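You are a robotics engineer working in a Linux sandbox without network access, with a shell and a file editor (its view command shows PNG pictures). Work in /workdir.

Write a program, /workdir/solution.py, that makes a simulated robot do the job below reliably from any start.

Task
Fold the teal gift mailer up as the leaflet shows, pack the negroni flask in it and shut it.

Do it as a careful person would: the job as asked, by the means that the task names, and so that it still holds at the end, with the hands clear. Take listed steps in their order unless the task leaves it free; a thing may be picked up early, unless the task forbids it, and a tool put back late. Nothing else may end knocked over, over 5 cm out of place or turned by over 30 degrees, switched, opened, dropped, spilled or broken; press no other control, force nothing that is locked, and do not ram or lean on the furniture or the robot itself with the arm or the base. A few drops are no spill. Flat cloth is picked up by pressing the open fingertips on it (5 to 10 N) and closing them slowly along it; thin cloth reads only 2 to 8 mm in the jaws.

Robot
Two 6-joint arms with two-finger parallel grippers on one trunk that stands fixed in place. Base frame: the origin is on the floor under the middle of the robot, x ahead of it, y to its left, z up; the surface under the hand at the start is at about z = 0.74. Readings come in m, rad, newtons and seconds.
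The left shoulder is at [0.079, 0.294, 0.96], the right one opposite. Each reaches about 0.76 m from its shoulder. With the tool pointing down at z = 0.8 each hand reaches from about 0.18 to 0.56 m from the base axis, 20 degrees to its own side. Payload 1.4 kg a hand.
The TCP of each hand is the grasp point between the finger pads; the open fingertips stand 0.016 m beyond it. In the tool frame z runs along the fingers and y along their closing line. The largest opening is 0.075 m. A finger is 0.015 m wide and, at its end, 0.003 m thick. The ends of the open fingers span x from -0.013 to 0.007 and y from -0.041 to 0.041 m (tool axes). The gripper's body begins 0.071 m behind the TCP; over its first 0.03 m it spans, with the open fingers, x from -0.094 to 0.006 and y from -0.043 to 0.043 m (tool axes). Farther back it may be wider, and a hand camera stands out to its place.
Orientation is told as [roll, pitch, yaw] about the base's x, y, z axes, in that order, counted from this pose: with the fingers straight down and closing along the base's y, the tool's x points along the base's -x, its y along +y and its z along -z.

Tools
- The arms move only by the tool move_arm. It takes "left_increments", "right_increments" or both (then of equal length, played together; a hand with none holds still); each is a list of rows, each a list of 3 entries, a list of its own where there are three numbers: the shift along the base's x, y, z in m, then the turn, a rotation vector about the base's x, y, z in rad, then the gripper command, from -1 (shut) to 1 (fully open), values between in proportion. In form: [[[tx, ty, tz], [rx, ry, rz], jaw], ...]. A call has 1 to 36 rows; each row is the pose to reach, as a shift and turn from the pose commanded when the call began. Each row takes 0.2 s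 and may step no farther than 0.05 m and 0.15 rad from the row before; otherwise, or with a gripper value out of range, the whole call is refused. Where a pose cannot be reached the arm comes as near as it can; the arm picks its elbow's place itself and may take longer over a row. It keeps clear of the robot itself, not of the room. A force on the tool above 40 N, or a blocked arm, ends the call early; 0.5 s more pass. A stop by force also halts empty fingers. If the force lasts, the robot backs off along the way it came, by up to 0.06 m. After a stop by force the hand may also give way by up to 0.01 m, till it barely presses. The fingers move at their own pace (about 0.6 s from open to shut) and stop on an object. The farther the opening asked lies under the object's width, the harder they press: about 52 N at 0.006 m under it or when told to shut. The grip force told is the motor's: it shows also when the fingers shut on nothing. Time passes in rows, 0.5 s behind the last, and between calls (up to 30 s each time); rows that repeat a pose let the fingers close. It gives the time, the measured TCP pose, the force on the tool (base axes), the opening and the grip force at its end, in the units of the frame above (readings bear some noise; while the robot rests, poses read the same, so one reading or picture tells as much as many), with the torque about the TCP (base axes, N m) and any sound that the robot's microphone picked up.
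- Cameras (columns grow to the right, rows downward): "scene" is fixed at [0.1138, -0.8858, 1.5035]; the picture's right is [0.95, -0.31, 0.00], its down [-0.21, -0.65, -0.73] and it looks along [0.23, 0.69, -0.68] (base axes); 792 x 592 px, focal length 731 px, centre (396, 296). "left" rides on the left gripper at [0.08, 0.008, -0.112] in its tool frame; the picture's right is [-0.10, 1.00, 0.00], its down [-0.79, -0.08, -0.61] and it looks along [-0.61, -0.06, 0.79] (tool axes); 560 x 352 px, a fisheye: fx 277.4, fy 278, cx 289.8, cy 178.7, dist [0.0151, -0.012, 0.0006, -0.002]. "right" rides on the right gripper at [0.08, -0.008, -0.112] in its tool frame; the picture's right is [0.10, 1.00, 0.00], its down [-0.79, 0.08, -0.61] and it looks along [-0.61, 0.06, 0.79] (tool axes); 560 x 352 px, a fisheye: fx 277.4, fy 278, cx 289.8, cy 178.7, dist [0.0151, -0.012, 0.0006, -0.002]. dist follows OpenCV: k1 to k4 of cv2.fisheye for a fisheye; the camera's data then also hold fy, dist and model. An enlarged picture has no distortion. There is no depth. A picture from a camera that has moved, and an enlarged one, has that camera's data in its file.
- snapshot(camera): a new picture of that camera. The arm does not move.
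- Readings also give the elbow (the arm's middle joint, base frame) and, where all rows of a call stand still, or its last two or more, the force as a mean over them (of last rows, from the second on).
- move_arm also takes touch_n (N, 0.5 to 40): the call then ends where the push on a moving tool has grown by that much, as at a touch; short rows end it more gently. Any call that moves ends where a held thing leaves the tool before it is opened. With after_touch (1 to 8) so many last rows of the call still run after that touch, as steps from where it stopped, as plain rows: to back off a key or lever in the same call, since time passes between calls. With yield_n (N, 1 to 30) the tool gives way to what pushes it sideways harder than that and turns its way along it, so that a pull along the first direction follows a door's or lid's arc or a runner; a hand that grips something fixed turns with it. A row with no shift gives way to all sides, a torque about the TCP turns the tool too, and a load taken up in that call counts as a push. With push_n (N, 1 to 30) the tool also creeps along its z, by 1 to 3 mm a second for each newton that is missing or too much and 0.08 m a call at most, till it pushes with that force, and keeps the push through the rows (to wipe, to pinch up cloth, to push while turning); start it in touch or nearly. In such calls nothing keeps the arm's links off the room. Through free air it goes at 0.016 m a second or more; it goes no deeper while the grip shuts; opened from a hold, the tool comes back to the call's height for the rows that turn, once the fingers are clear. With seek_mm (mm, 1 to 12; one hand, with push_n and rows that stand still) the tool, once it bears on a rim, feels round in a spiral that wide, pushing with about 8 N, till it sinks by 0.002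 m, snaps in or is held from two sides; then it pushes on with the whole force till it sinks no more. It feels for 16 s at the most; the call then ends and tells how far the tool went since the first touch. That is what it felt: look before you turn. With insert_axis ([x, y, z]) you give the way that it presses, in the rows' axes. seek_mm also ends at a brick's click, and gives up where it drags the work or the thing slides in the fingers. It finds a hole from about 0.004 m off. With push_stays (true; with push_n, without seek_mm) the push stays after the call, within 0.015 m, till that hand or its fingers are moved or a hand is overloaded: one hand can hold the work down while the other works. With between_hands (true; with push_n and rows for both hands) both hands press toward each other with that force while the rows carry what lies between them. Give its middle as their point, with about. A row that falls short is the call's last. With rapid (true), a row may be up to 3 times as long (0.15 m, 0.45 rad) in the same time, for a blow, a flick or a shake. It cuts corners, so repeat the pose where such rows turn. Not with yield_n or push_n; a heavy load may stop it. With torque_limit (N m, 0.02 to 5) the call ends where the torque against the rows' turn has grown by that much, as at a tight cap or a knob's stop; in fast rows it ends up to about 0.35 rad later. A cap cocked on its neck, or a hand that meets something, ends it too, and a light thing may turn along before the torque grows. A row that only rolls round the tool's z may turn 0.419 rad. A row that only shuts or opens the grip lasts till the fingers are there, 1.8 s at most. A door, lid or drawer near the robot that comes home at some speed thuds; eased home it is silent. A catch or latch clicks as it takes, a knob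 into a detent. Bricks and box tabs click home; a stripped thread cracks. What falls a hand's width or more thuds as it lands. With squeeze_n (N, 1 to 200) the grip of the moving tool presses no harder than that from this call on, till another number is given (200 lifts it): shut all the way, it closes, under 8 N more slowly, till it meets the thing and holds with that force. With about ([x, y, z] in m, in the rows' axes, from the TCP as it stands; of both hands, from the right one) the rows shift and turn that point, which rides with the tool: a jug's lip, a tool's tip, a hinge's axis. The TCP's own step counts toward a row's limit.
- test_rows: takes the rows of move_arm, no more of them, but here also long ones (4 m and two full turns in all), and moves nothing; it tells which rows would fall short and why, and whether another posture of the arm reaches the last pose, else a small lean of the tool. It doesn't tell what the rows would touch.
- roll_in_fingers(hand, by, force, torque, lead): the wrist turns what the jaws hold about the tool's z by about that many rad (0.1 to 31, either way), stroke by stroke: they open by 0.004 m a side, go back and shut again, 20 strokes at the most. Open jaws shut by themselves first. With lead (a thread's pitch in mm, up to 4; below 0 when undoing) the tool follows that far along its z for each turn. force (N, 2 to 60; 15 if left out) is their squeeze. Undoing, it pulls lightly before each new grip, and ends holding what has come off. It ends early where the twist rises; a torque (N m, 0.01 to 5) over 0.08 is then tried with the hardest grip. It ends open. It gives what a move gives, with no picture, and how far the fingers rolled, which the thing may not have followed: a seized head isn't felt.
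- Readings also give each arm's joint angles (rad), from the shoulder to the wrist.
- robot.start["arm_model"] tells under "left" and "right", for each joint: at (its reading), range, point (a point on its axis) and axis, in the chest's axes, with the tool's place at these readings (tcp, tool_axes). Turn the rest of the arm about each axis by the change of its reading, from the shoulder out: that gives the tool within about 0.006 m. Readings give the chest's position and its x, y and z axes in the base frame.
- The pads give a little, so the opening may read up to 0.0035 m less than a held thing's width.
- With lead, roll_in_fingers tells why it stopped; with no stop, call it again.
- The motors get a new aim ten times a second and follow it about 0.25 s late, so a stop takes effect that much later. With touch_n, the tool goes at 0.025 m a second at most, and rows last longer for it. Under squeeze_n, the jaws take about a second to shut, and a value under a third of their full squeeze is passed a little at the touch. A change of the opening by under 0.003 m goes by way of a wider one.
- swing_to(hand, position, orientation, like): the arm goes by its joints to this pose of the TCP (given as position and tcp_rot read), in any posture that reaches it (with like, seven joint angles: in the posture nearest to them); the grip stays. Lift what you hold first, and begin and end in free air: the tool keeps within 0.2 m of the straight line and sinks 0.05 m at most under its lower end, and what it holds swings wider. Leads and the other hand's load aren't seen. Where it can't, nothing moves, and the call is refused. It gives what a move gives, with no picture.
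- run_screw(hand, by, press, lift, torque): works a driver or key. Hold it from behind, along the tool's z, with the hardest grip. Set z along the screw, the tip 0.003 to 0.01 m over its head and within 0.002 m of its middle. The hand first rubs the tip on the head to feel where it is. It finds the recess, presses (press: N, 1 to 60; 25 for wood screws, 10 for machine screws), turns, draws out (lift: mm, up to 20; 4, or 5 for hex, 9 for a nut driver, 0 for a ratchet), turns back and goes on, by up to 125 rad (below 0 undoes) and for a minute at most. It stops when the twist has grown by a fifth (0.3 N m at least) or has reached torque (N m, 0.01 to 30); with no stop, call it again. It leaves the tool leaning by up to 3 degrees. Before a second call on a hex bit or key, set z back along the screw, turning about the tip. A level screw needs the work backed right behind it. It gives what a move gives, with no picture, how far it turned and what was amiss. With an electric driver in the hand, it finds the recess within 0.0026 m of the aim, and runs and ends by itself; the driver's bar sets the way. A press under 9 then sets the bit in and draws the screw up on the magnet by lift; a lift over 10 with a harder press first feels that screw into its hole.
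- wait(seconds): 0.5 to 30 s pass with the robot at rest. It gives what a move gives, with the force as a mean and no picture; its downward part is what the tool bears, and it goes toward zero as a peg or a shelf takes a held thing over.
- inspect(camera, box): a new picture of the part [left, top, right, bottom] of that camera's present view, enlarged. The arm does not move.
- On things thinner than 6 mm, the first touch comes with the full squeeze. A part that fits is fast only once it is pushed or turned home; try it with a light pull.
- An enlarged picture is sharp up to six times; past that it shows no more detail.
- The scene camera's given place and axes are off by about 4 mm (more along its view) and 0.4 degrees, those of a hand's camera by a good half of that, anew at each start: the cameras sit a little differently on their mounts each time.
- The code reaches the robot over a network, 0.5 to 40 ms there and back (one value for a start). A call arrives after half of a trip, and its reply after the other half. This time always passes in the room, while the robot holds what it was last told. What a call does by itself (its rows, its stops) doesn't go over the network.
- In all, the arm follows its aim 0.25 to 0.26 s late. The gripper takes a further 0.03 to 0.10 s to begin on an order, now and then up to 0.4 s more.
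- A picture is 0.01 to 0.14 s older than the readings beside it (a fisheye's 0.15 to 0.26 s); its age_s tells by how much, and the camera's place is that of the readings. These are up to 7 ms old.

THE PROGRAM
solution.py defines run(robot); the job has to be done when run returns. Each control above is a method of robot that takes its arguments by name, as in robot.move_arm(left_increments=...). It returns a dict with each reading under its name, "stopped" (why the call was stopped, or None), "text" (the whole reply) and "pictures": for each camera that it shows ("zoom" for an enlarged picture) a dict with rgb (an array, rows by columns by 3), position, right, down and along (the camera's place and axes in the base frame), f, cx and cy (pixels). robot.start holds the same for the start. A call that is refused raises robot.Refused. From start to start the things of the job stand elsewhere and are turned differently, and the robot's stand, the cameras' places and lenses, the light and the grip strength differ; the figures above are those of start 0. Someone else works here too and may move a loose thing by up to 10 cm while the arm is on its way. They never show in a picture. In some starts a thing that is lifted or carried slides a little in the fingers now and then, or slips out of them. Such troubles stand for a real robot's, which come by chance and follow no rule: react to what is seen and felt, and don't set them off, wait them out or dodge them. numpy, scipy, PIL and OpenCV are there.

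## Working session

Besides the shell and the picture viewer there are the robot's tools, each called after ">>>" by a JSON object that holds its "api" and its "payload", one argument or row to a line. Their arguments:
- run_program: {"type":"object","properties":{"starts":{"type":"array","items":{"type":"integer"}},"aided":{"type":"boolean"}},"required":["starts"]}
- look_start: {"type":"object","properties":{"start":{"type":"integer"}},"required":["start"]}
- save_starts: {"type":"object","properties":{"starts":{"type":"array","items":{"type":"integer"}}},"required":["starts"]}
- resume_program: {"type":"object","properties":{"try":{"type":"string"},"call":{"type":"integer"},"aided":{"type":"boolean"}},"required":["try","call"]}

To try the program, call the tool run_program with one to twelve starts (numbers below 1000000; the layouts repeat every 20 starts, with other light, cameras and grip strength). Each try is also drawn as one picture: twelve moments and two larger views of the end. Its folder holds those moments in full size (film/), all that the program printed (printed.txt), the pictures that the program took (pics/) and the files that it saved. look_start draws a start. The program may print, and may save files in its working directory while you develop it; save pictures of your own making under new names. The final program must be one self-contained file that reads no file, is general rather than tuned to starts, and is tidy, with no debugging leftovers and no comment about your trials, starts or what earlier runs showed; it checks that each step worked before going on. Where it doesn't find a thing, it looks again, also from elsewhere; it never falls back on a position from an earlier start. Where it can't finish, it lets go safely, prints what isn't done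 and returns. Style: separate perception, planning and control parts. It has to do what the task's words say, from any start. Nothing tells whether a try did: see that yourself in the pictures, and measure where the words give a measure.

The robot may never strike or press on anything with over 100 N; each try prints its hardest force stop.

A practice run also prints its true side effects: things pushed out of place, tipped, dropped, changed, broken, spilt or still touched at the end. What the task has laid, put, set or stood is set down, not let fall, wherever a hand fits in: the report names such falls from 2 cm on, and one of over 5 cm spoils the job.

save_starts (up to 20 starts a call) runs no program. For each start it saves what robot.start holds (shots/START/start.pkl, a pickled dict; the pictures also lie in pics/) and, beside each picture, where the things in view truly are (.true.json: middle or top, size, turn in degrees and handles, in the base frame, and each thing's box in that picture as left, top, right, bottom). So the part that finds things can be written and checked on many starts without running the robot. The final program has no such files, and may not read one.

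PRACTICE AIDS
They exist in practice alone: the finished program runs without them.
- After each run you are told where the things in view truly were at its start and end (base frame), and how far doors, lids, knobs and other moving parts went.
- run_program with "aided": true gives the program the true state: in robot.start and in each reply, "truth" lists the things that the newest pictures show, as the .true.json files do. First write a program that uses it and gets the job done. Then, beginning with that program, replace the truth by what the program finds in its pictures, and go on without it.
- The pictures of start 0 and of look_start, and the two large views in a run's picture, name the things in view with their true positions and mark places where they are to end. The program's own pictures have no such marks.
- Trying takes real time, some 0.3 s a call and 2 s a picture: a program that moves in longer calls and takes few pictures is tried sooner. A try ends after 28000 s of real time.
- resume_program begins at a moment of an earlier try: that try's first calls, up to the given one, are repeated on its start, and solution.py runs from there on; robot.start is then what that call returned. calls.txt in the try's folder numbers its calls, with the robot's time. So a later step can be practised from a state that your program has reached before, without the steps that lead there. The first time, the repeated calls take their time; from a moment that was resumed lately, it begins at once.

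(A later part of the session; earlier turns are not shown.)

```bash
cd /workdir && cat src/60_ctl.py src/dev.py src/x.py build.sh dry.py show.sh
```

```text
# =============================================================================
# Control
# =============================================================================

class Aim:
    """A fingertip pose, the jaws' opening and the force to bear on the work there.

    The trim is added to the joints' command to make up for a load that was felt.
    """

    def __init__(self, tip, opening=0.0, force=(0, 0, 0), joints=None, trim=0.0):
        self.tip, self.opening, self.joints, self.trim = tip, opening, joints, trim
        self.force = np.array(force, float)


class Servo:
    """Turns aims into commands for one arm, allowing for its softness and friction."""

    STIFFNESS = np.array([250.0, 300, 250, 28, 23, 6])
    FRICTION = np.array([0.1, 0.3, 0.3, 0.55, 0.55, 0.65]) * DEG

    def __init__(self, model, start):
        self.model, self.side = model, model.side
        self.joints = model.rest
        self.read(start)
        self.command = read_pose(start, self.side)
        self.wanted = self.joints
        self.opening, self.force, self.trim = FULL_OPENING, np.zeros(3), 0.0
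        self.sliding = np.zeros(6)
        self.lag = np.c_[self.FRICTION, np.zeros(6)]
        self.lag_doubt = np.array([np.diag([0.25 * DEG, 0.5 * DEG]) ** 2] * 6)

    def read(self, reply):
        name = NAME[self.side]
        rough = np.array(reply[name + "_joint angles"])[REAL_JOINTS]
        fine = self.model.solve(read_pose(reply, self.side), rough, self.model.read_tcp)
        self.joints = rough if fine is None else fine
        self.read_opening = reply[name + "_opening"]

    def tip(self):
        return self.model.tip(self.joints)

    def aim(self):
        return Aim(self.model.tip(self.wanted), self.opening, self.force, self.wanted, self.trim)

    def commands(self, aims):
        """The TCP poses to command for a run of aims."""
        poses, last = [], self.joints
        for aim in aims:
            self.sliding = np.clip(self.sliding + (aim.joints - last) / (0.1 * DEG), -1, 1)
            torque = self.model.jacobian(aim.joints)[:3].T @ aim.force
            joints = aim.joints + aim.trim + torque / self.STIFFNESS + self.lag[:, 0] * self.sliding + self.lag[:, 1]
            self.sent = np.clip(joints, self.model.low + 0.01, self.model.high - 0.01)
            poses.append(self.model.read_tcp(self.sent))
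            last = aim.joints
        self.wanted, self.opening, self.force, self.trim = aim.joints, aim.opening, aim.force, aim.trim
        return poses

    def learn(self):
        """Update friction and bias from where a move through free air came to rest."""
        for i in np.flatnonzero(np.abs(self.sliding) == 1):
            row = np.array([self.sliding[i], 1.0])
            gain = self.lag_doubt[i] @ row / (row @ self.lag_doubt[i] @ row + (0.25 * DEG) ** 2)
            surprise = self.sent[i] - self.joints[i] - row @ self.lag[i]
            self.lag[i] += gain * np.clip(surprise, -DEG, DEG)
            self.lag_doubt[i] += np.diag([0, 0.04 * DEG]) ** 2 - np.outer(gain, row @ self.lag_doubt[i])

    def miss(self):
        return (self.tip() - self.model.tip(self.wanted))[:3, 3]

    def next_trim(self, most):
        """The trim that makes up for the present miss, pressing by `most` newtons at the most."""
        levers = self.model.jacobian(self.joints)[:3]
        give = levers.T / self.STIFFNESS[:, None]
        force = np.linalg.solve(levers @ give, levers @ (self.trim * np.ones(6)))
        force -= 0.8 * np.linalg.solve(levers @ give + 0.0006 * np.eye(3), self.miss())
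        return give @ force * min(1, most / (np.linalg.norm(force) + 1e-9))

    def relax(self):
        self.wanted, self.force, self.trim = self.joints, np.zeros(3), 0.0


class Motion:
    """Plays paths of aims on one arm or on both together."""

    ROW_TIME = 0.2
    JAW_STEP = 0.0035

    def __init__(self, robot, arms):
        self.robot = robot
        self.servos = {s: Servo(arms[s], robot.start) for s in SIDES}
        self.reply = robot.start

    def play(self, rows, carrying=False, **options):
        """Run one aim a row; rows maps a side to its aims, with their joints solved."""
        count = max(len(aims) for aims in rows.values())
        rows = {s: aims + aims[-1:] * (count - len(aims)) for s, aims in rows.items()}
        poses = {s: [self.servos[s].command] + self.servos[s].commands(aims) for s, aims in rows.items()}
        steps, slips = [], 0
        for i in range(count):
            gaps = np.array([gap(poses[s][i + 1], poses[s][i]) for s in rows])
            parts = 1 + int(max(np.linalg.norm(gaps[:, :3], axis=1).max() / 0.049,
                                np.linalg.norm(gaps[:, 3:], axis=1).max() / 0.148))
            steps += [{s: (blend(poses[s][i], poses[s][i + 1], (k + 1) / parts), rows[s][i].opening)
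                       for s in rows} for k in range(parts)]
        while steps:
            chunk, call = steps[:36], {}
            for s in rows:
                moves = [(gap(step[s][0], self.servos[s].command), step[s][1]) for step in chunk]
                call[NAME[s] + "_increments"] = [
                    [move[:3].tolist(), move[3:].tolist(), float(np.clip(2 * opening / FULL_OPENING - 1, -1, 1))]
                    for move, opening in moves]
            self.reply = self.robot.move_arm(**call, **options)
            for s, servo in self.servos.items():
                servo.read(self.reply)
                if s in rows:
                    servo.command = chunk[-1][s][0]
            done, text = len(chunk), self.reply["text"]
            if self.reply["stopped"] or "out of reach" in text:
                for s in rows:
                    self.servos[s].command = read_pose(self.reply, s)
                row = re.search(r"stopped in row (\d+).*left the tool", text)
                if carrying or not row:
                    for s in rows:
                        self.servos[s].relax()
                    raise Failed("an arm was stopped on its way")
                done = int(row[1]) - 1
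                slips += 1
                if slips > 6:
                    raise Failed("the fingers keep losing their work")
            steps = steps[done:]

    def path(self, ways, speed=0.08, turn_speed=0.6, **options):
        """Straight lines through aims; ways maps a side to its list of them."""
        last = {s: self.servos[s].aim() for s in ways}
        joints = {s: last[s].joints for s in ways}
        rows = {s: [] for s in ways}
        for leg in range(max(len(aims) for aims in ways.values())):
            goal = {s: aims[min(leg, len(aims) - 1)] for s, aims in ways.items()}
            seconds = max(max(np.linalg.norm(gap(goal[s].tip, last[s].tip)[:3]) / speed,
                              np.linalg.norm(gap(goal[s].tip, last[s].tip)[3:]) / turn_speed,
                              np.linalg.norm(goal[s].force - last[s].force) / 20,
                              abs(goal[s].opening - last[s].opening) / 0.1) for s in ways)
            count = max(1, int(np.ceil(seconds / self.ROW_TIME - 0.2)))
            for s in ways:
                a, b, model = last[s], goal[s], self.servos[s].model
                notches = max(1, int(abs(b.opening - a.opening) / self.JAW_STEP))
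                for part in np.arange(1, count + 1) / count:
                    tip = blend(a.tip, b.tip, part)
                    joints[s] = model.solve(tip, joints[s])
                    if model.room(joints[s]) < 0:
                        raise Failed(f"the {NAME[s]} hand cannot reach its work")
                    opening = a.opening + round(part * notches) / notches * (b.opening - a.opening)
                    rows[s].append(Aim(tip, opening, a.force + part * (b.force - a.force), joints[s],
                                       a.trim + part * (b.trim - a.trim)))
            last = goal
        self.play(rows, **options)

    def follow(self, ways, most=10, speed=0.06, **options):
        """Like path, but aim by aim, making up for what the work pushes the hands off their way."""
        for leg in range(max(len(aims) for aims in ways.values())):
            goals = {s: aims[min(leg, len(aims) - 1)] for s, aims in ways.items()}
            self.path({s: [Aim(aim.tip, aim.opening, aim.force, trim=self.servos[s].next_trim(most))]
                       for s, aim in goals.items()}, speed, **options)

    def swing(self, goals):
        """Go through free air by the joints; goals maps a side to its aim."""
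        ends, count = {}, 2
        for s, goal in goals.items():
            servo = self.servos[s]
            ends[s] = servo.model.solve(goal.tip)
            if servo.model.room(ends[s]) < 0:
                raise Failed(f"the {NAME[s]} hand cannot reach its work")
            move = gap(goal.tip, servo.aim().tip)
            count = max(count, 2 + int(max(np.linalg.norm(move[:3]) / 0.04, np.linalg.norm(move[3:]) / 0.13,
                                           np.abs(ends[s] - servo.wanted).max() / 0.14)))
        parts = np.r_[np.arange(1, count) / (count - 0.8), 1]
        self.play({s: [Aim(None, goal.opening, joints=ends[s] * part + self.servos[s].wanted * (1 - part))
                       for part in parts] for s, goal in goals.items()})
        for s in goals:
            self.servos[s].learn()

    def look(self, *sides):
        """New views from these cameras, once the arms have come to rest."""
        time.sleep(0.4)
        return [self.view(s, self.robot.snapshot(camera=NAME.get(s, "scene"))) for s in sides]

    def view(self, side, reply):
        picture = reply["pictures"][NAME.get(side, "scene")]
        if not side:
            return View(picture, 0)
        servo = self.servos[side]
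        joints = servo.model.solve(camera_pose(picture) @ inv(servo.model.mount), servo.joints,
                                   servo.model.read_tcp)
        return View(picture, side, servo.joints if joints is None else joints)


def attitude(side, yaw=0.0, back=0.0, out=0.0):
    """A hand's axes in the mailer's frame, mirrored for the two sides.

    At yaw 0 the jaws close along v and the fingers' slanted edge faces the lid;
    yaw turns that edge toward the other hand. The wrist then leans toward the
    lid (back) and toward the hand's own side (out). All in degrees.
    """
    return rotv((-side * out * DEG, back * DEG, 0)) @ rotv((0, 0, -side * yaw * DEG)) @ DOWN


import faulthandler,sys,traceback
np.set_printoptions(precision=1,suppress=True,linewidth=220)
SHORT={'front wall':'front','back wall':'back','lid':'lid','tuck flap':'flap'}
for _s in SIDES:
    for a,b in(('front ear','front ear'),('back ear','back ear'),('lid wing','wing'),('outer wall','outer'),('wall top','top'),('inner wall','inner')): SHORT[NAME[_s]+' '+a]=(b,_s)
def nm(k): return k if isinstance(k,str) else ('L' if k[1]>0 else 'R')+k[0].replace('front ','f').replace('back ','b')
def ff(d): return ' '.join(f'{nm(k)}={v:.1f}' if abs(v)<10 else f'{nm(k)}={v:.0f}' for k,v in d.items())
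class Dev:
    def __init__(s,robot,limit=1500):
        s.r=robot;s.start=robot.start;s.Refused=robot.Refused;s.t0=time.time();s.limit=limit;s.n=0;s.folds={};s.things={};s.log=[];s.f=open('dev.txt','w');s.t=0;s.fresh={}
        s.note(robot.start);s.arm()
    def arm(s): faulthandler.dump_traceback_later(400,exit=True,file=s.f)
    def p(s,*a): print(*a,file=s.f,flush=True)
    def note(s,o):
        s.fresh={}
        for t in o.get('truth') or []:
            s.things[t['name']]=t
            if t['name'][17:] in SHORT: s.fresh[SHORT[t['name'][17:]]]=t['now']
        s.folds.update(s.fresh);s.t=o.get('time',s.t)
    def place(s):
        m=s.things['teal gift mailer'];return np.r_[m['centre'][:2],(m['yaw']+90)*DEG]
    def __getattr__(s,name):
        def call(**k):
            if time.time()-s.t0>s.limit: raise SystemExit('dev time limit')
            s.arm();o=getattr(s.r,name)(**k);s.n+=1;s.note(o)
            t=[x for x in o['text'].split('\n') if x and not x.startswith(('left_','right_','chest','time','stops so','taken')) and 'allow a turn' not in x and 'its own' not in x]
            if t: s.p('  !!',s.n,name,t)
            return o
        return call
class _P(pickle.Pickler):
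    def persistent_id(s,o): return o.__name__ if isinstance(o,type) and globals().get(o.__name__) is o else ('DEV' if isinstance(o,Dev) else None)
def save_state(D,obj):
    _P(open(f'state_{D.n}.pkl','wb')).dump((obj,D.n,D.folds,D.things));D.p('== checkpoint',D.n)
def load_state(D,path):
    class U(pickle.Unpickler):
        def persistent_load(s,n): return D if n=='DEV' else globals()[n]
    import io,base64,zlib
    obj,D.n,D.folds,D.things=U(io.BytesIO(zlib.decompress(base64.b64decode(path))) if len(path)>300 else open(path,'rb')).load();return obj
STATE=None
def A(s,u,v,z,yaw=0,back=0,out=0,f=(0,0,0),o=0): return Aim(B@pose(attitude(s,yaw,back,out),np.array([u,s*v,z])*MM),o*MM,B[:3,:3]@(np.array(f)*[1,s,1]))
def W(s): return (inv(B)@M.servos[s].tip())[:3,3]/MM*[1,s,1]
def rep(tag,*ss):
    x=''
    for s in ss:
        v=M.servos[s];x+=f" {NAME[s][0]}{B[:3,:3].T@(v.tip()-v.aim().tip)[:3,3]/MM*[1,s,1]}"
    m=D.things['teal gift mailer'];p=inv(B)@G@on_table(D.place())
    D.p(' '.join(f"{D.n} {tag} {x} | {ff({k:v for k,v in D.fresh.items() if abs(v-D.shown.get(k,0))>.9})} @{p[0,3]/MM:.0f},{p[1,3]/MM:.0f},{np.arctan2(p[1,0],p[0,0])/DEG:.0f}".split())+(f" z{m['centre'][2]} tilt{m['tilt']}" if m['tilt']>0.5 or m['centre'][2]>.7425 else ''))
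    D.shown.update({k:v for k,v in D.fresh.items() if abs(v-D.shown.get(k,0))>.9})
def zoom(u=0,v=0,w=130,z=40):
    v0=View(dict(LENS,rgb=np.zeros((1,1,3))),0);x,y=v0.project(apply(inv(C.camera(v0))@B,[[u*MM,v*MM,z*MM]]))[0]
    D.inspect(camera='scene',box=[max(x-w,0),max(y-w*.75,0),min(x+w,792),min(y+w*.75,592)])
def keep(): save_state(D,(arms,C,M.servos,B,LENS,G))
def retrue():
    global B
    B=G@on_table(D.place())
def run(robot):
    global D,M,C,B,arms,LENS,G
    D=robot=Dev(robot);D.shown={}
    try:
        M=Motion.__new__(Motion);M.robot=D;M.reply=D.start
        arms,C,M.servos,B,LENS,*G=load_state(D,STATE)
        for v in M.servos.values(): v.trim=getattr(v,'trim',0.)
        D.snapshot(camera='scene');G=G[0] if G else B@inv(on_table(D.place()))
        experiment()
    except (Failed,AssertionError): D.p("FAILED",[(f.name,f.line[:50]) for f in traceback.extract_tb(sys.exc_info()[2])[1:4]],sys.exc_info()[1]);zoom()
def close(s,y=0,w=46):
    v0=View(dict(model='fisheye',dist=[0.0151,-0.012,0.0006,-0.002],f=277.4,fy=278,cx=289.8,cy=178.7,rgb=np.zeros((1,1,3))),s)
    x,y=v0.project(apply(inv(arms[s].mount)@TIP,[[0,y*MM,0]]))[0];D.inspect(camera=NAME[s],box=[x-w,y-w*.63,x+w,y+w*.63])
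#!/bin/bash
# build.sh [-s run call] files...
cd /workdir; S=""
if [ "$1" = -s ]; then S=$(ls runs/$2*/state_$3.pkl); echo $S; shift 3; fi
cat src/[0-9]*.py src/dev.py "$@" > solution.py
[ -n "$S" ] && python3 -c "import base64,zlib;print('STATE=%r'%base64.b64encode(zlib.compress(open('$S','rb').read())).decode())" >> solution.py
python3 -m py_compile solution.py
import solution as S, os
from solution import *
import tool as TL
os.makedirs('/tmp/dry',exist_ok=True)
st=pickle.load(open('shots/0/start.pkl','rb'));os.chdir('/tmp/dry')
def play(self,rows,**kw):
    count=max(len(a) for a in rows.values());worst={};self.robot.n+=1
    for i in range(count):
        for s,a in rows.items():
            a=a[min(i,len(a)-1)];v=self.servos[s]
            if np.abs(a.joints-v.joints).max()>.3: worst['jump',s]=-np.abs(a.joints-v.joints).max()
            v.joints=v.wanted=v.sent=a.joints;v.opening=v.read_opening=a.opening;v.force=a.force
            r=v.model.room(a.joints)
            if r<0.06: worst['room',s]=min(worst.get(('room',s),1),r/10)
        H={s:TL.arm_solids(v.model,v.joints,v.opening) for s,v in self.servos.items()}
        c=clearances(H[1],H[-1],0.02)
        for s in rows:
            c.update(clearances(H[s],TL.PLATE,0.008))
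            if s<0: c.update(clearances(H[s],TL.LEAF,0.015))
            if getattr(S,'EXPECT',None): c.update({((s,k[0]),k[1]):d for k,d in clearances(H[s],{k:v for k,v in card_solids(S.EXPECT[0],S.B).items() if k not in S.EXPECT[1]},0.004).items() if k[0][-1]!=0 or k[1] in S.EXPECT[0]})
            for k,(so,at) in H[s].items():
                z=apply(at,so.corners)[:,2].min()-TABLE_Z
                if z<(-0.006 if k[-1]==0 else 0.006): c[k,'table']=z
        for k,d in c.items(): worst[k]=min(worst.get(k,1),d)
    if worst: print(self.robot.n,[f.line[:50] for f in traceback.extract_stack() if f.name not in('play','path','swing','go')][-1],str([(k,round(float(d)*1000)) for k,d in sorted(worst.items(),key=lambda x:x[1])[:3]]).replace("'",''))
Motion.play=play;Motion.look=lambda s,*a:[]
S.zoom=S.rep=S.keep=S.retrue=lambda *a,**k:None
S.DRY=1;Dev.p=lambda s,*a:print(*a)
class R:
    start=st;Refused=KeyError
    def __getattr__(s,n): return lambda **k:dict(st,text='')
S.run(R());print('dry done')
#!/bin/bash
cd /workdir; date; R=$(ls -d runs/* | tail -1); cat $R/dev.txt; python3 montage.py pics/m.png ${1:-3} ${2:-480} $(ls $R/pics/*${4:-zoom}.png | tail -${3:-12})
```

```bash
cd /workdir && cat src/p.py
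```

```text
def pad(s,u,v,z,out,back=0,f=(0,0,0),o=30):
    """aim such that the outer pad's edge is at v and the lowest corner at z"""
    a=A(s,u,v,z,0,back,out,f=f,o=o);R=a.tip[:3,:3];e=R@[0,s*o/2,0]
    lowest=min((R@[x,s*(o/2+y),0])[2] for x in(-5,4) for y in(0,2))
    a.tip[:3,3]-=np.r_[e[:2],lowest]*MM;return a
def padat(s,ref,aim): return np.array(ref)+B[:3,:3].T@(M.servos[s].tip()-aim.tip)[:3,3]/MM*[1,s,1]
def pry(s,u,hinge,r,out=12,f=11,top=38,back=0):
    def P(t,d,z,f=0): return pad(s,u,hinge+(r+d)*np.cos(t*DEG),z+(r+d)*np.sin(t*DEG),out,back,(0,-f*np.cos(t*DEG),-f*np.sin(t*DEG)))
    for k in range(3):
        M.path({s:[P(0,10,25),P(0,4,5),P(0,3,-4)]},.08);z0=padat(s,(0,0,0),P(0,0,0))[2]
        M.path({s:[P(0,-4,z0-1,f/2),P(0,-4,z0-1.5,f),P(0,-4,z0-1.5,f)]},.04);seat=padat(s,(0,0,0),P(0,0,z0))
        M.path({s:[P(t,-4,z0,f) for t in (1,2,*np.linspace(0,top,5)[1:])]},.04)
        e=padat(s,(0,0,0),P(top,-4,z0));rep(f'pry z0 {z0:.1f} seat {seat} o {M.servos[s].read_opening/MM:.1f}',s)
        if e[1]>-6: D.wait(seconds=1.5)
        M.path({s:[P(top,6,z0+2),P(top-4,16,z0)]},.06);rep('off')
        if e[1]>-6: return
    raise Failed('pry')
def holder(s,u,v,att=(90,0,25),f=12):
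    M.swing({s:A(s,u,v,70,*att)});M.path({s:[A(s,u,v,14,*att),A(s,u,v,4,*att),A(s,u,v,4,*att,f=(0,0,-f))]})
def up(s,d=60):
    a=M.servos[s].aim();M.path({s:[Aim(shift(0,0,.006)@a.tip,a.opening),Aim(shift(0,0,d*MM)@a.tip,a.opening)]},.12)
DRY=0
def fork(wall,w,e,g,r,h,o,n=0):
    F=panel_frames({wall:w,(wall+' ear',1):e},B)[wall+' ear',1];sg=1 if wall=='back' else -1
    z=-np.array([sg*np.sin(g*DEG),np.cos(g*DEG),0]);y=np.array([0,0,-1.])
    return Aim(F@pose(np.c_[np.cross(y,z),y,z],np.array([sg*(54+h),90+r,1.3+n])*MM),o*MM)
def L(s,u,r,t): return A(s,u,90+r*np.cos(t*DEG)-10.6,r*np.sin(t*DEG)+10.6,0,0,45,o=30)
def park(s): M.swing({s:A(s,-70,260,150,0,-10,10)})

def drag(x,y,yaw=0):
    global B
    M.swing({s:A(s,10,80,60,0,0,10) for s in SIDES});M.path({s:[A(s,10,80,12,0,0,10),A(s,10,80,1,0,0,10)] for s in SIDES})
    B=on_table((x,y,yaw*DEG));M.path({s:[A(s,10,80,1,0,0,10)] for s in SIDES});M.path({s:[A(s,10,80,10,0,0,10),A(s,10,100,70,0,0,10)] for s in SIDES});rep('drag');retrue()
def leeway(s,aims):
    m=arms[s];q=M.servos[s].wanted;r=9
    for a in aims:
        q=m.solve(a.tip,q);r=min(r,m.room(q))
        if r<0: break
    return r
def lowest(a): return min(apply(at,so.corners)[:,2].min() for k,(so,at) in hand_solids(a.tip,a.opening).items() if k[-1]!=0)-TABLE_Z
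def stroke(wall,r,h,keys,hold):
    """keys: (w,e,g,dx,yaw)"""
    global B
    sg=1 if wall=='back' else -1;B0=B;g0=keys[0][2];c=12
    def P(w,e,g,dx,yaw,o=0,back=0):
        global B
        B=shift(dx*MM,0,0)@B0@shift(sg*.054,.1,0)@delta(np.r_[0,0,0,0,0,yaw*DEG])@shift(-sg*.054,-.1,0)
        a=fork(wall,w,e,g,r+c*np.cos(g0*DEG)+(back-c)*np.cos(g*DEG),h+c*np.sin(g0*DEG)+(back-c)*np.sin(g*DEG),o);B=B0
        a.lift=max(0,.013-lowest(a));a.tip[2,3]+=a.lift;return a
    for i,(a,b) in enumerate(zip(keys,keys[1:])):
        K=[P(*k) for k in np.linspace(a,b,5)[1:]];lw=leeway(1,K)/DEG
        M.path({1:K},.05,.5);rep('%s lift%.0f room%.0f o%.1f F%s'%(b[:3],K[-1].lift/MM,lw,M.servos[1].read_opening/MM,M.reply['left_wrist_force']),1)
        if DRY: print(b,K[-1].lift/MM,lw,(M.servos[1].joints/DEG).round())
        if i+1 in hold: zoom();D.wait(seconds=hold[i+1]);rep('held')
    M.path({1:[P(*b,26),P(*b,26,55)]},.06);rep('free')
    B=shift(b[3]*MM,0,0)@B0;retrue()
    M.path({1:[A(1,sg*45,190,110,0,0,20)]},.1)
def take_ear(wall,e,g,r,h):
    sg=1 if wall=='back' else -1;u=sg*76
    M.swing({1:pad(1,u,150,40,12)});holder(-1,*((-30,30,(90,0,25)) if sg<0 else (22,20,(90,-22,22))),f=11)
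    pry(1,u,90,51)
    M.path({1:[L(1,u,64,14),L(1,u,58,4)]},.06)
    M.path({1:[L(1,u,43,5),L(1,u,43,14),L(1,u,43,26),L(1,u,42,38),L(1,u,41,47),fork(wall,0,50,3,30,24,24,9),fork(wall,0,e,g/2,24,26,24,9),fork(wall,0,e,g,r,h,24,9)]},.04);rep('fork',1);assert DRY or D.folds[wall+' ear',1]>20
    M.path({1:[fork(wall,0,e,g,r,h,0)]*2});rep('clamp %.1f'%(M.servos[1].read_opening/MM),1);zoom(u,90,90)
    up(-1,75);park(-1)
def K(s,*k): return A(s,*k[:6],o=k[6] if len(k)>6 else 0)
def drag2(x,y,yaw=0):
    global B
    at=(90,-5,33)
    M.swing({s:A(s,0,80,90,*at) for s in SIDES});M.path({s:[A(s,0,52,45,*at),A(s,0,52,12,*at),A(s,0,52,1,*at)] for s in SIDES})
    B=on_table((x,y,yaw*DEG));M.path({s:[A(s,0,52,1,*at)] for s in SIDES});M.path({s:[A(s,0,52,12,*at),A(s,0,70,90,*at)] for s in SIDES});rep('drag');retrue()
def hold(s,u=5,v=44,att=(90,-5,29),f=6):
    M.path({s:[A(s,u,v+30,90,*att),A(s,u,v,14,*att),A(s,u,v,4,*att),A(s,u,v,4,*att,f=(0,0,-f))]},.1)
def arc(sg,e,r,z,*att): l=.17 if sg>0 else .05;return (sg*(54+z*l-r*np.sin(e*DEG)),90+r*np.cos(e*DEG),z+r*np.sin(e*DEG)*l,*att)
def ears(s):
    M.path({s:[K(s,15,165,90,15,-10,45)]},.1,.6);hold(-s,f=3)
    M.path({s:[K(s,70,175,45,15,-5,56),K(s,*arc(1,-38,42,26,15,0,57))]},.1)
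    M.follow({s:[K(s,*arc(1,e,32,25,*a)) for e,*a in((-8,15,0,57),(25,20,-15,55),(55,45,-28,47),(85,75,-28,40),(108,90,-25,37),(124,90,-25,37),(128,90,-25,37))]});D.wait(seconds=5);rep('bear',s)
    M.path({s:[K(s,*k) for k in[(24,85,30,90,-25,37),(20,130,35,90,-15,37),(-10,135,85,90,0,30),(-85,125,80,90,-5,30),arc(-1,-45,42,26,90,-12,35)]]},.12)
    M.follow({s:[K(s,*arc(-1,e,32,25,90,b,35)) for e,b in((-8,-8),(25,-8),(55,-5),(85,0),(108,0),(124,0),(128,0))]});D.wait(seconds=5);rep('fear',s)
    M.path({s:[K(s,*k) for k in[(-25,85,30,90,0,35),(-20,130,35,90,0,35),(-10,130,90,90,-5,30)]]},.12);up(-s,85);D.snapshot(camera=NAME[s]);rep('done')
def rollpt(s,O,b,r,out,o,u=-18,back=-22,n=3):
    d=lambda a:np.array([np.cos(a*DEG),np.sin(a*DEG)])
    v,z=np.array([93.2,1.3])+55.1*d(O)+6.9*d(O+b/2)+r*d(O+b)+n*d(O+b-90)
    a=K(s,u,v,z,0,back,out,o);a.tip[:3,3]+=a.tip[:3,:3]@[0,s*(o/2)*MM,0];return a
def side_up(s):
    M.path({s:[K(s,-10,190,90,0,-16,15),pad(s,-2,220,35,12,-8)]},.15,1);hold(-s,-15,40,(0,-23,6),f=6)
    d=lambda a:np.array([np.cos(a*DEG),np.sin(a*DEG)])
    def P(O,b,dr,z,f=0):
        v,h=np.array([93.2,z])+55.1*d(O)+6.9*d(O+b/2)+(54.6+dr)*d(O+b)
        return pad(s,-2,v,h,12,-8-b/7,(0,*(-f*d(O+b))))
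    M.path({s:[P(0,0,10,25),P(0,0,4,5),P(0,0,3,-4)]},.08);z0=padat(s,(0,0,0),P(0,0,0,0))[2]
    M.path({s:[P(0,0,-4,z0-1,6),P(0,0,-4,z0-1.5,12),P(0,0,-4,z0-1.5,12)]},.04);rep('seat',s)
    M.path({s:[P(O,b,-4,z0,12) for O,b in((0,1),(0,2),(1,10),(2,20),(3,30),(4,40))]},.04);rep('pry',s)
    for k in ((4,52,-4,z0,8),(4,64,-4,z0,6),(4,74,-4,z0,4)): M.path({s:[P(*k)]},.05);rep(f'{k[:2]} {FF()}',s)
    D.wait(seconds=2);M.path({s:[P(4,60,-4,0),P(4,45,-2,0),P(4,35,20,0)]},.08);rep('up')
    M.path({s:[K(s,-18,225,30,0,-20,45),rollpt(s,0,8,66,45,0)]});rep('behind')
    steps(s,[rollpt(s,*k) for k in((0,11,38,45,0),(8,24,37,45,0),(25,36,37,42,0),(50,42,37,35,0),(70,48,37,28,0),(86,50,37,20,0))]);D.wait(seconds=3)
    M.path({s:[rollpt(s,*k) for k in((65,35,37,30,0),(40,25,38,35,0))]});rep('raised')
def side_roll(s,pr=1):
    steps(s,[rollpt(s,*k) for k in((55,35,37,32,0),(70,45,36,25,18),(86,50,36,15,36))]);pr and prop2(-s);keep()
    roll2(s)
def roll2(s):
    steps(s,[rollpt(s,*k) for k in((90,80,37,6,54),(90,105,39,0,58),(90,130,40,0,50),(90,148,40,0,38))],most=12)
    P=lambda z,o:K(s,-18,min(89.8,95.5-o/2),z,0,-22,0,o);ro=lambda:'%.1f '%(M.servos[s].read_opening/MM)+FF()
    steps(s,[P(20,32),P(10,38)],most=6);keep()
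    for k in range(3):
        M.path({s:[P(10,26),P(10,14),P(10,0),P(10,0)][k and 1:]},.03);rep('shut '+ro(),s)
        if M.servos[s].read_opening<.0105: break
    M.path({s:[P(10,0)]*5},squeeze_n=8);rep('light '+ro(),s)
    for z,f in((8,8),(6,14),(4,16)): M.path({s:[Aim(P(z,0).tip,0,(0,0,-f))]},.02);rep('wipe '+ro(),s)
    M.path({s:[Aim(P(4,0).tip,0,(0,0,-10))]*5},squeeze_n=4);rep('lighter '+ro(),s)
    M.path({s:[K(s,-18,89.8,6,0,-22,0,16),K(s,-18,89.8,9,0,-22,0,60),K(s,-35,90,90,0,-22,0,60)]},squeeze_n=200);D.snapshot(camera=NAME[s]);rep('free')
def carry(x,y,yaw=0,s=1):
    global B
    def P(z,o,lift=0): return K(s,-54-z*.03,28,z+lift,90,2,10,o)
    M.swing({s:P(85,36)});M.path({s:[P(24,36),P(24,0),P(24,0),P(24,0,3)]},.1);rep('grip',s)
    B=on_table((x,y,yaw*DEG));M.path({s:[P(24,0,3),P(24,0),P(24,30),P(85,30)]});rep('carry');retrue()
def FF(): return ' '.join(n[0].upper()+'F'+str(np.round(M.reply[n+'_wrist_force']).astype(int)) for n in('left','right'))
def steps(s,keys,speed=.06,cams=(),most=10):
    for k in keys:
        M.follow({s:[k if isinstance(k,Aim) else K(s,*k)]},most,speed)
        for c in cams: D.snapshot(camera=NAME[c]) if c else zoom()
        v=M.servos[s];f=np.linalg.pinv(v.model.jacobian(v.joints)[:3].T)@(v.trim*v.STIFFNESS);rep(f'{np.round(W(s)).astype(int)} t{np.round(f).astype(int)} {FF()}',s)
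def upright(s):
    M.path({s:[K(s,15,175,90,15,-10,45)]},.1,.6);hold(-s,0,44,(90,-12,29),f=3)
    M.path({s:[K(s,70,150,50,15,-5,56),K(s,82,100,36,15,0,57),K(s,78,82,34,15,0,57)]},.1)
    for u in (60,55,51): M.follow({s:[K(s,u,82,35,15,0,57)]},5);rep(f'b{u} {FF()}',s)
    D.wait(seconds=4);rep('held')
    M.path({s:[K(s,66,82,35,15,0,57)]},.02);rep('rel')
    M.path({s:[K(s,*k) for k in[(70,150,45,15,-5,56),(-10,150,70,60,0,40),(-82,125,60,90,-5,30),(-78,75,38,90,-12,25)]]},.12)
    for u in (-62,-57,-53): M.follow({s:[K(s,u,75,39,90,-12,25)]},5);rep(f'f{u} {FF()}',s)
    D.wait(seconds=4);rep('held')
    M.path({s:[K(s,-70,75,39,90,-12,25)]},.02);rep('rel')
    M.path({s:[K(s,-75,120,80,90,-5,30)]},.12);up(-s,85);D.wait(seconds=10);zoom();rep('done')
def warc(sg,w,r,v,n,*att): return (sg*(54+r*np.cos(w*DEG)+n*np.sin(w*DEG)),v,1.3+r*np.sin(w*DEG)-n*np.cos(w*DEG),*att)
def bend(sg,v,at,peak,n0):
    for w,r in((78,50),(88,46),(100,41),(115,37),(135,37),(peak,39),(peak,39)):
        N=2.5*min(1,(w-78)/40);t=1.3*np.clip((150-w)/30,0,1);c,si=np.cos(w*DEG),np.sin(w*DEG)
        k=warc(sg,w,r,v,np.interp(w,[90,156],[n0,3]),*at)
        a=A(1,*k,f=(sg*N*(-si-t*c),0,N*(c-t*si)))
        M.follow({1:[a]},4 if w>120 else 0);rep(f'{w} {FF()}',1)
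    zoom();D.wait(seconds=5);rep('held')
    M.path({1:[K(1,*warc(sg,w,40,v,n0,*at)) for w in(135,115,95,70)]});rep('rel')
def press_walls(pb=156,pf=156,held=1):
    h=(0,185,4,90,0,35)
    if held: M.path({-1:[A(-1,0,170,90,*h[3:],o=70),A(-1,0,185,14,*h[3:],o=70),A(-1,*h,o=70),A(-1,*h,o=70,f=(0,0,-4))]},.1)
    at=(-15,16,45)
    M.path({1:[K(1,20,175,90,0,0,35),K(1,88,160,50,-15,8,45),K(1,88,125,44,*at),K(1,*warc(1,58,52,76,7,*at))]},.1)
    bend(1,76,at,pb,7);M.path({1:[K(1,80,160,50,-15,8,45)]});retrue()
    at=(90,-22,25)
    M.path({1:[K(1,10,175,90,20,-5,35),K(1,-80,100,90,*at),K(1,-88,40,60,*at),K(1,*warc(-1,58,52,30,4,*at))]},.12)
    bend(-1,30,at,pf,4);M.path({1:[K(1,-70,110,90,*at)]})
    if held: up(-1,85)
    D.wait(seconds=5);rep('rel');zoom()
def earpt(s,w,o,dz=0,r=30,h=34):
    return K(s,54+h*np.cos(w*DEG)-r*np.sin(w*DEG)-dz*.3,91,1.3+h*np.sin(w*DEG)+r*np.cos(w*DEG)+dz,0,-22-(w-77),0,o)
def prop(s):
    up(s,85);M.path({s:[earpt(s,77,40,45),earpt(s,77,40),earpt(s,77,0),earpt(s,77,0)]},.1);rep('clamp %.1f'%(M.servos[s].read_opening/MM),s)
    M.path({s:[Aim(earpt(s,79,0).tip,0,(0,0,-8))]})
def prop2(s): M.path({s:[Aim(earpt(s,w,0).tip,0,(0,0,-8)) for w in(86,94)]});rep(f'prop {FF()}',s)
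def unprop(s): M.path({s:[earpt(s,95,40),earpt(s,95,40,60)]},.1);rep('unprop')
def press_front(peak=156):
    at=(90,-30,30);M.path({1:[K(1,-80,130,90,*at)]},.15);hold(-1,28,38,(90,0,29),f=8)
    M.path({1:[K(1,-88,45,60,*at),K(1,*warc(-1,58,44,45,4,*at))]},.12)
    for w in (78,100,120,140,peak,peak): M.follow({1:[K(1,*warc(-1,w,42,45,3.5,*at))]},8);rep(f'f{w} {FF()}',1)
    D.wait(seconds=5);M.path({1:[K(1,*warc(-1,w,42,45,5,*at)) for w in(135,115,95,75)]+[K(1,-70,110,90,*at)]});up(-1,85);rep('rel')
def seat(s):
    at=(0,-22,5);M.path({s:[K(s,-18,88,80,*at),K(s,-18,88,60,*at),A(s,-18,88,57,*at,f=(0,0,-10))]});D.wait(seconds=2);rep(f'seat {W(s)} '+FF(),s);M.path({s:[K(s,-25,88,90,*at)]});D.snapshot(camera=NAME[s]);rep('')
```

```bash
cd /workdir && cat src/q.py src/e6.py; echo ------; cat tool.py; echo -----; cat s5.py; echo ----; grep -n "^def " runs/063_start0/solution.py | tail -12; cat runs/069_start0/dev.txt
```

```text
def pack():
    f=D.things['negroni flask'];F=G@on_table((*f['centre'][:2],f['yaw']*DEG))
    P=lambda z,o:Aim(F@pose(attitude(1,90,0,0),(0,0,z*MM)),o*MM)
    M.swing({1:P(80,75)});D.snapshot(camera='left');M.path({1:[P(5,75)]});rep('down '+FF(),1);M.path({1:[P(5,0)]},squeeze_n=200);rep('grip %.1f '%(M.servos[1].read_opening/MM)+FF(),1)
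    M.path({1:[P(85,0)]});rep('lift %.1f '%(M.servos[1].read_opening/MM)+FF(),1);D.snapshot(camera='left')
    M.path({1:[K(1,-20,170,90,70,-3,0),K(1,-6,0,90,90,-3,0)]},.12);rep('over',1);D.snapshot(camera='left')
    steps(1,[(0,0,30,90,-3,0),(0,0,14,90,-3,0),(0,0,7,90,-3,0)]);M.path({1:[K(1,0,0,7,90,-3,0,0),K(1,0,0,7,90,-3,0,70),K(1,-4,0,90,90,-3,0,70)]});D.snapshot(camera='left');rep('packed')
    f=D.things['negroni flask'];D.p((inv(G@on_table(D.place()))@G@on_table((*f['centre'][:2],0)))[:2,3]/MM,f)
UPR=panel_frames({'back':90})
def on(panel,folds,a):
    """aim given with the lid upright, carried along by the panel"""
    a.tip=B@panel_frames({'back':87,**folds})[panel]@inv(UPR[panel])@inv(B)@a.tip;return a
def at(a,s,*att): a.tip[:3,:3]=B[:3,:3]@attitude(s,*att);return a
def prewings(peak=86):
    P=lambda s,w,b,o,f=0:on(('wing',s),{('wing',s):w},A(s,54,109+b*.64,116+b*.77,90,0,40,o=o,f=(0,0,-f)))
    both=lambda *ks:{s:[P(s,*k) for k in ks] for s in SIDES}
    M.swing({s:K(s,-10,170,160,90,-5,30,60) for s in SIDES});M.path({s:[K(s,58,160,150,90,0,40,60)] for s in SIDES},.15,1)
    M.path(both((0,0,60),(0,0,0),(0,0,0)),.1);rep('pinch %s'%[M.servos[s].read_opening for s in SIDES],1,-1)
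    M.path(both(*[(w,0,0,1) for w in (20,42,64,peak)]));rep(FF(),1,-1);D.wait(seconds=4)
    M.path(both((66,0,0),(48,0,0),(48,0,30),(48,55,30)));rep('rel')
def G_(s,L,f,pitch,o,F=0,b=0,d=33):
    """outer pad on the flap"""
    a=on('flap',{'lid':L,'flap':f},A(s,55.3,20+b*.57,160.8+d+b*.82,o=o,f=(F*.2,0,-F)))
    R=B[:3,:3]@rotv((0,-pitch*DEG,0));a.tip[:3,:3]=R@attitude(s,90,0,35)
    a.tip[:3,3]-=R[:,0]*MM*(o/2 if 0<o<40 else 1.3);return a
def pinch_flap(s):
    M.path({s:[K(s,45,130,205,90,-3,35,60),G_(s,-2,0,0,60,b=30)]},.15,1)
    M.path({s:[G_(s,-2,0,-3,60),G_(s,-2,0,-3,0),G_(s,-2,0,-3,0,3)]},.1);rep('pinch %.1f'%(M.servos[s].read_opening/MM),s)
def squeeze(s,peak=157):
    def P(w,n=3,d=30): o=d*np.sin(w*DEG)+n+1.3;return on('lid',{'lid':-2},A(s,54+n-o/2,87+d*np.cos(w*DEG),122,90,0,52,o=o))
    far=on('lid',{},A(s,52,130,122,90,0,52,o=50))
    M.path({s:[K(s,35,160,135,90,0,50,50),far]},.15,1);pinch_flap(-s)
    M.path({s:[P(90,16),P(110,8),P(130,4),P(145,2),P(peak,1.3),P(peak,1.3)]});rep(f'sq {M.servos[s].read_opening} {FF()}',s)
    D.wait(seconds=5);M.path({s:[P(140,4),P(120,6),P(100,8),P(85,10),far]},.05);rep('out')
def flatten():
    squeeze(-1);M.path({1:[G_(1,-2,0,-3,60),G_(1,-2,0,0,60,b=30),K(1,45,150,200,90,-3,40,50)]},.12);rep('rel');squeeze(1)
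def preflap(s=-1,peak=120):
    M.path({1:[K(1,50,165,130,40,-5,48),K(1,88,130,135,0,-5,48),top(-10,14,0,80,35)]},.12,1);rep('behind')
    for k in ((-3,20,17,0,10),(-3,45,42,0,10),(-3,73,70,0,8)): M.path({s:[G_(s,*k)]});rep(f'{k[:2]} {FF()}',s)
    M.path({1:[top(-5,6,0,88,10)]})
    for k in ((-2,75,70,16,0,0,38),(-2,95,70,18,2,0,38),(-2,peak,70,20,2,0,38),(-2,peak,70,20,2,0,38)): M.follow({s:[G_(s,*k)]},4);rep(f'{k[:2]} {FF()}',s)
    D.snapshot(camera=NAME[s]);D.wait(seconds=5)
    M.path({s:[G_(s,0,90,70,24,d=38),G_(s,0,50,62,34,d=38),G_(s,0,50,55,34,b=40)]});rep('rel')
top=lambda L,n=4,F=0,r=85,v=5:at(on('lid',{'lid':L,'back':91},A(1,54+n,v,56.3+r,f=(0,0,-F),o=0)),1,0,-5,45)
face=lambda L,f,n=3,b=-8:at(on('flap',{'lid':L,'flap':f,'back':91},A(-1,54+n,22,160.8+36)),-1,90,b,48)
def lower():
    M.path({-1:[K(-1,-80,40,110,90,-35,30),K(-1,-70,5,42,90,-40,20),K(-1,-57,5,38,90,-43,20)]},.15,1);rep('ready')
    steps(1,[top(L,6,0,r) for L,r in((10,90),(25,88),(40,86),(50,85),(58,85))]);D.snapshot(camera='right')
def tuck():
    M.path({-1:[K(-1,-100,20,65,90,-35,35),K(-1,-105,20,115,90,-15,45),face(58,48,10)]},.1);rep('ready')
    steps(-1,[face(58,f) for f in(70,85,100,112,112)]);D.snapshot(camera='right')
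    for L in (64,70):
        M.follow({1:[top(L)],-1:[face(58,112)]});rep(f'{L} {FF()}',1,-1)
    D.snapshot(camera='right');M.path({-1:[face(58,100,30)]});rep('in')
    steps(1,[top(80),top(90),top(94),top(94)]);D.wait(seconds=5);rep('held');up(1,60);rep('off');D.snapshot(camera='right');D.wait(seconds=20);rep('later');park(-1);zoom()
def experiment():
    rep('start');M.path({1:[K(1,-40,28,95,90,0,10,36)]});carry(.375,.06);keep();prewings();retrue();flatten();keep();preflap();retrue();keep();lower();retrue();keep();assert DRY or D.folds['lid']>45;tuck()
------
import glob
for _f in sorted(glob.glob('src/[1-6]*.py')): exec(open(_f).read())
import itertools
np.set_printoptions(precision=1,suppress=True,linewidth=200)
st=pickle.load(open('shots/0/start.pkl','rb'))
ARM={s:ArmModel(st,s) for s in SIDES}
PLATE={'plate':(loft((850,-90,152,-470,470),(895,-90,152,-470,470),spacing=0.02),np.eye(4))}
def leaflet(k):
    a,b=pickle.load(open('/workdir/lay.pkl','rb'))[k][:2];t=(b-a)/np.linalg.norm(b-a);n=np.array([-t[1],t[0],0])
    a=b-t*max(.42,np.linalg.norm(b-a))
    return Solid([p+o for p in(a,b) for o in(0*n,.2*n,.1*n+[0,0,.28])],0.02),np.eye(4)
LEAF={('leaf',k):leaflet(k) for k in (0,5,6,14,17)}
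_ball=np.array([v for v in itertools.product((-1,0,1),repeat=3) if any(v)],float);BALL=Solid(_ball/np.linalg.norm(_ball,axis=1)[:,None]*.04,1)
def arm_solids(model,q,opening):
    H=hand_solids(model.tip(q),opening);p=model.chain(q)[2]
    for i,c in enumerate([p[4],p[3],(p[3]+p[4])/2,.8*p[3]+.2*p[2],.6*p[3]+.4*p[2]]): H['wrist',i]=(BALL,shift(*c))
    return H
def low(H): return min(apply(at,so.corners)[:,2].min()-TABLE_Z+(0.006 if k[0]=='finger' and k[-1]==0 else 0) for k,(so,at) in H.items())
def worst(c): return min(((d,k) for k,d in c.items()),key=lambda x:x[0],default=(0.02,None))
def probe(B,s,tip,o=0,folds=(),skip=lambda a,b:False,other=None,seed=None):
    q=ARM[s].solve(B@tip,seed);r=ARM[s].room(q)
    if r<0: return dict(room=(r*.1,None))
    H=arm_solids(ARM[s],q,o*MM);out=dict(room=(r*.1,q),table=(low(H),None),plate=worst(clearances(H,PLATE)))
    if s<0: out['leaf']=worst(clearances(H,LEAF))
    if other: out['other']=worst(clearances(H,other))
    if folds: out['card']=min((worst({k:d for k,d in clearances(H,card_solids(f,B)).items() if not skip(*k)}) for f in folds),key=lambda x:x[0])
    return out
def score(p): return min(v[0] for v in p.values())*1000
def say(p): return ' '.join(f"{k}={v[0]*1000:.0f}"+(f"{v[1]}" if k in('card','other') else '') for k,v in p.items() if v[0]<.0199).replace("'",'')
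def T(s,u,v,z,yaw=0,back=0,out=0): return pose(attitude(s,yaw,back,out),np.array([u,s*v,z])*MM)

def sweep(B,s,keys,folds,panel,n=3,other=None,o=0,step=1):
    f=dict(folds);q=None
    for a,b in zip(keys[:1]+keys,keys):
        W={}
        for k in np.linspace(a,b,n+1)[1:]:
            t=T(s,*k[:6]);o=k[6] if len(k)>6 else 0;H=hand_solids(B@t,o*MM)
            for _ in range(60):
                c=clearances(H,{panel:card_solids(f,B)[panel]},0.0)
                if not c: break
                f[panel]=f.get(panel,0)+step;last=worst(c)[1][0]
            p=probe(B,s,t,o,[f],lambda a,b:b==panel,other,q);q=p['room'][1]
            for kk,v in p.items():
                if v[0]<W.get(kk,(9,))[0]: W[kk]=v
        print(np.array(b).round().astype(int),'->',f.get(panel,0),say(W))
    return f
def held(B,s,*k,o=0): return arm_solids(ARM[s],ARM[s].solve(B@T(s,*k)),o*MM)
def best(fn,x0,sd,n=150,seed=0):
    """random search; fn(x) -> list of probes"""
    rng=np.random.default_rng(seed);x=np.array(x0,float);sd=np.array(sd,float)
    def val(x):
        v=np.array([d[0] for p in fn(x) for d in p.values()])*1000
        return -3*np.log(np.exp(-np.clip(v,-60,20)/3).sum())
    b=val(x)
    for i in range(n):
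        y=x+sd*rng.normal(size=len(x))*(1-.8*i/n)*(rng.random(len(x))<.7);c=val(y)
        if c>b: x,b=y,c
    print(x.round(),'|',' | '.join(say(p) for p in fn(x)));return x
-----
from tool import *
def flapgrip(s,L,f,pitch,lam,v=15,d=33,bk=87):
    F=panel_frames({'back':bk,'lid':L,'flap':f})['flap'];F0=panel_frames({'back':90})['flap']
    t=F@inv(F0)@T(s,54,v,160.8+d);t[:3,:3]=rotv((0,-pitch*DEG,0))@attitude(s,90,0,lam);return t
for s in (1,-1):
 for x,y in ((.38,.04),(.41,.04),(.44,.04),(.40,-.1)):
  for yaw in (-15,0,15):
   B=on_table((x,y,yaw*DEG));o=[]
   for lam in (20,35):
    o.append(f'| {lam}: {score(probe(B,s,flapgrip(s,-3,0,-3,lam))):.0f}')
    for L,f in ((-3,73),(-3,125),(30,44),(54,52)):
     q=None;r='-'
     for pitch in range(20,91,4):
        p=probe(B,s,flapgrip(s,L,f,pitch,lam),seed=q);q=p['room'][1]
        if score(p)<10 or q[2]>163*DEG: break
        r=pitch
     o.append(r)
   print(s,x,y,yaw,*o)
----
931:def prop(s):
934:def prop2(s): M.path({s:[Aim(earpt(s,w,0).tip,0,(0,0,-8)) for w in(86,94)]});rep(f'prop {FF()}',s)
935:def unprop(s): M.path({s:[earpt(s,95,40),earpt(s,95,40,60)]},.1);rep('unprop')
936:def press_front(peak=156):
941:def seat(s):
943:def pack():
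952:def on(panel,folds,a):
955:def at(a,s,*att): a.tip[:3,:3]=B[:3,:3]@attitude(s,*att);return a
956:def prewings(peak=110):
965:def preflap(s=1,peak=125):
975:def wings():
984:def experiment():
314 start | lid=-1.5 front=91 back=85 Rtop=83 Ltop=88 Rinner=96 Linner=91 Router=90 Rwing=-1.3 Rbear=89 Rfear=90 Louter=90 @-1,1,1
317 grip l[-0.5 0.8 -0.2] | Lbear=89 Lwing=-1.0 @-2,-0,-1 z0.743 tilt2
318 carry | @-4,-1,-0
== checkpoint 318
321 pinch [0.0022, 0.0022] l[ 0.7 -1.5 -2.5] r[1.4 1.1 2.2] | Lwing=0.3 Rwing=0.3 lid=2.0 @0,0,-0
322 LF[-2 2 -1] RF[-4 -3 4] l[-1.9 2.3 -2.7] r[-1.1 -0.7 2.3] | Lwing=84 Rwing=86 lid=3.4 @-4,1,1 z0.743 tilt2
324 rel | Lwing=47 Rwing=48 lid=1.3 @0,4,-0
327 pinch 2.2 l[ 1. 0.2 -2.6] | flap=2.4 lid=-0.6 @0,0,-0
328 sq 0.0143 LF[0 4 5] RF[-5 -2 1] r[2.3 0.8 0.1] | Rwing=30 flap=4.2 lid=-2.2 @-4,4,1
330 out | Rwing=37 @-4,3,1
331 rel | flap=1.0 @-4,2,1
334 pinch 2.2 r[-1.9 -1.5 0.3] | flap=2.9 lid=-0.2 @-3,3,-0
335 sq 0.0146 LF[-4 14 8] RF[-4 -9 2] l[ 0.3 16.2 -3.9] | Lwing=100 flap=5.8 lid=-1.8 @-6,-5,-1 z0.743 tilt1
337 out | Lwing=60 lid=-2.8 back=84 @-6,-5,-1
== checkpoint 337
338 behind | flap=2.7 lid=-0.8 @-7,-5,-1
339 (-3, 20) LF[ 3 0 -2] RF[-2 -4 12] r[-2.3 7.4 -3.7] | flap=24 lid=2.1 @-6,-5,-1 z0.745 tilt4
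340 (-3, 45) LF[ 4 1 -1] RF[-2 -4 8] r[-0.8 6.7 -5.3] | flap=50 @-7,-3,-1 z0.746 tilt4
341 (-3, 73) LF[2 1 0] RF[-1 0 7] r[ 0.6 6.3 -6.6] | flap=79 lid=0.7 @-7,-4,-1 z0.745 tilt3
343 (-2, 75) LF[3 0 0] RF[1 0 1] r[ 1.1 -1.7 5.9] | flap=57 lid=5.7 @-7,1,-0
344 (-2, 95) LF[ 4 0 -2] RF[1 0 4] r[-0.2 -2. 7.6] | flap=72 lid=4.5 @-7,1,-0
345 (-2, 120) LF[ 4 0 -1] RF[-4 -3 8] r[ 3.4 -3.3 17.9] | flap=81 lid=2.5 @-7,1,-0
346 (-2, 120) LF[ 3 0 -1] RF[-3 -1 9] r[ 2.7 -3.4 14. ] | flap=89 @-7,1,-0
349 rel | flap=57 Lfear=90 @-7,1,-0
== checkpoint 349
350 ready | @-0,-0,-0
351 [ 44 5 146] t[-1 0 1] LF[5 1 1] RF[-1 -2 2] l[2.3 0.4 0. ] | lid=8.7 back=90 @2,-1,-1 z0.743 tilt2
352 [ 26 4 139] t[-2 0 1] LF[6 1 1] RF[-2 -3 2] l[ 6.1 -0.9 1.4] | lid=18 back=91 @1,-1,-1 z0.743 tilt2
353 [ 13 1 131] t[-3 0 0] LF[6 2 5] RF[-3 -4 2] l[11.7 -4.4 6. ] | lid=24 Lwing=58 Rinner=91 Rtop=89 Rwing=36 @1,-2,-1 z0.746 tilt5
354 [ 4 0 126] t[-7 3 0] LF[ 6 3 10] RF[-5 -2 2] l[13.2 -5.5 11.2] | lid=29 Rinner=86 Rtop=94 Ltop=96 Linner=83 @1,-2,-1 z0.748 tilt7
355 [ 0 -3 119] t[-9 4 -3] LF[10 4 18] RF[-4 -2 2] l[17.2 -7.7 13.5] | Lwing=56 Rwing=34 @-0,-2,-1 z0.749 tilt9
== checkpoint 356
FAILED [('experiment', "rep('start');M.path({1:[K(1,-40,28,95,90,0,10,36)]")] 
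```

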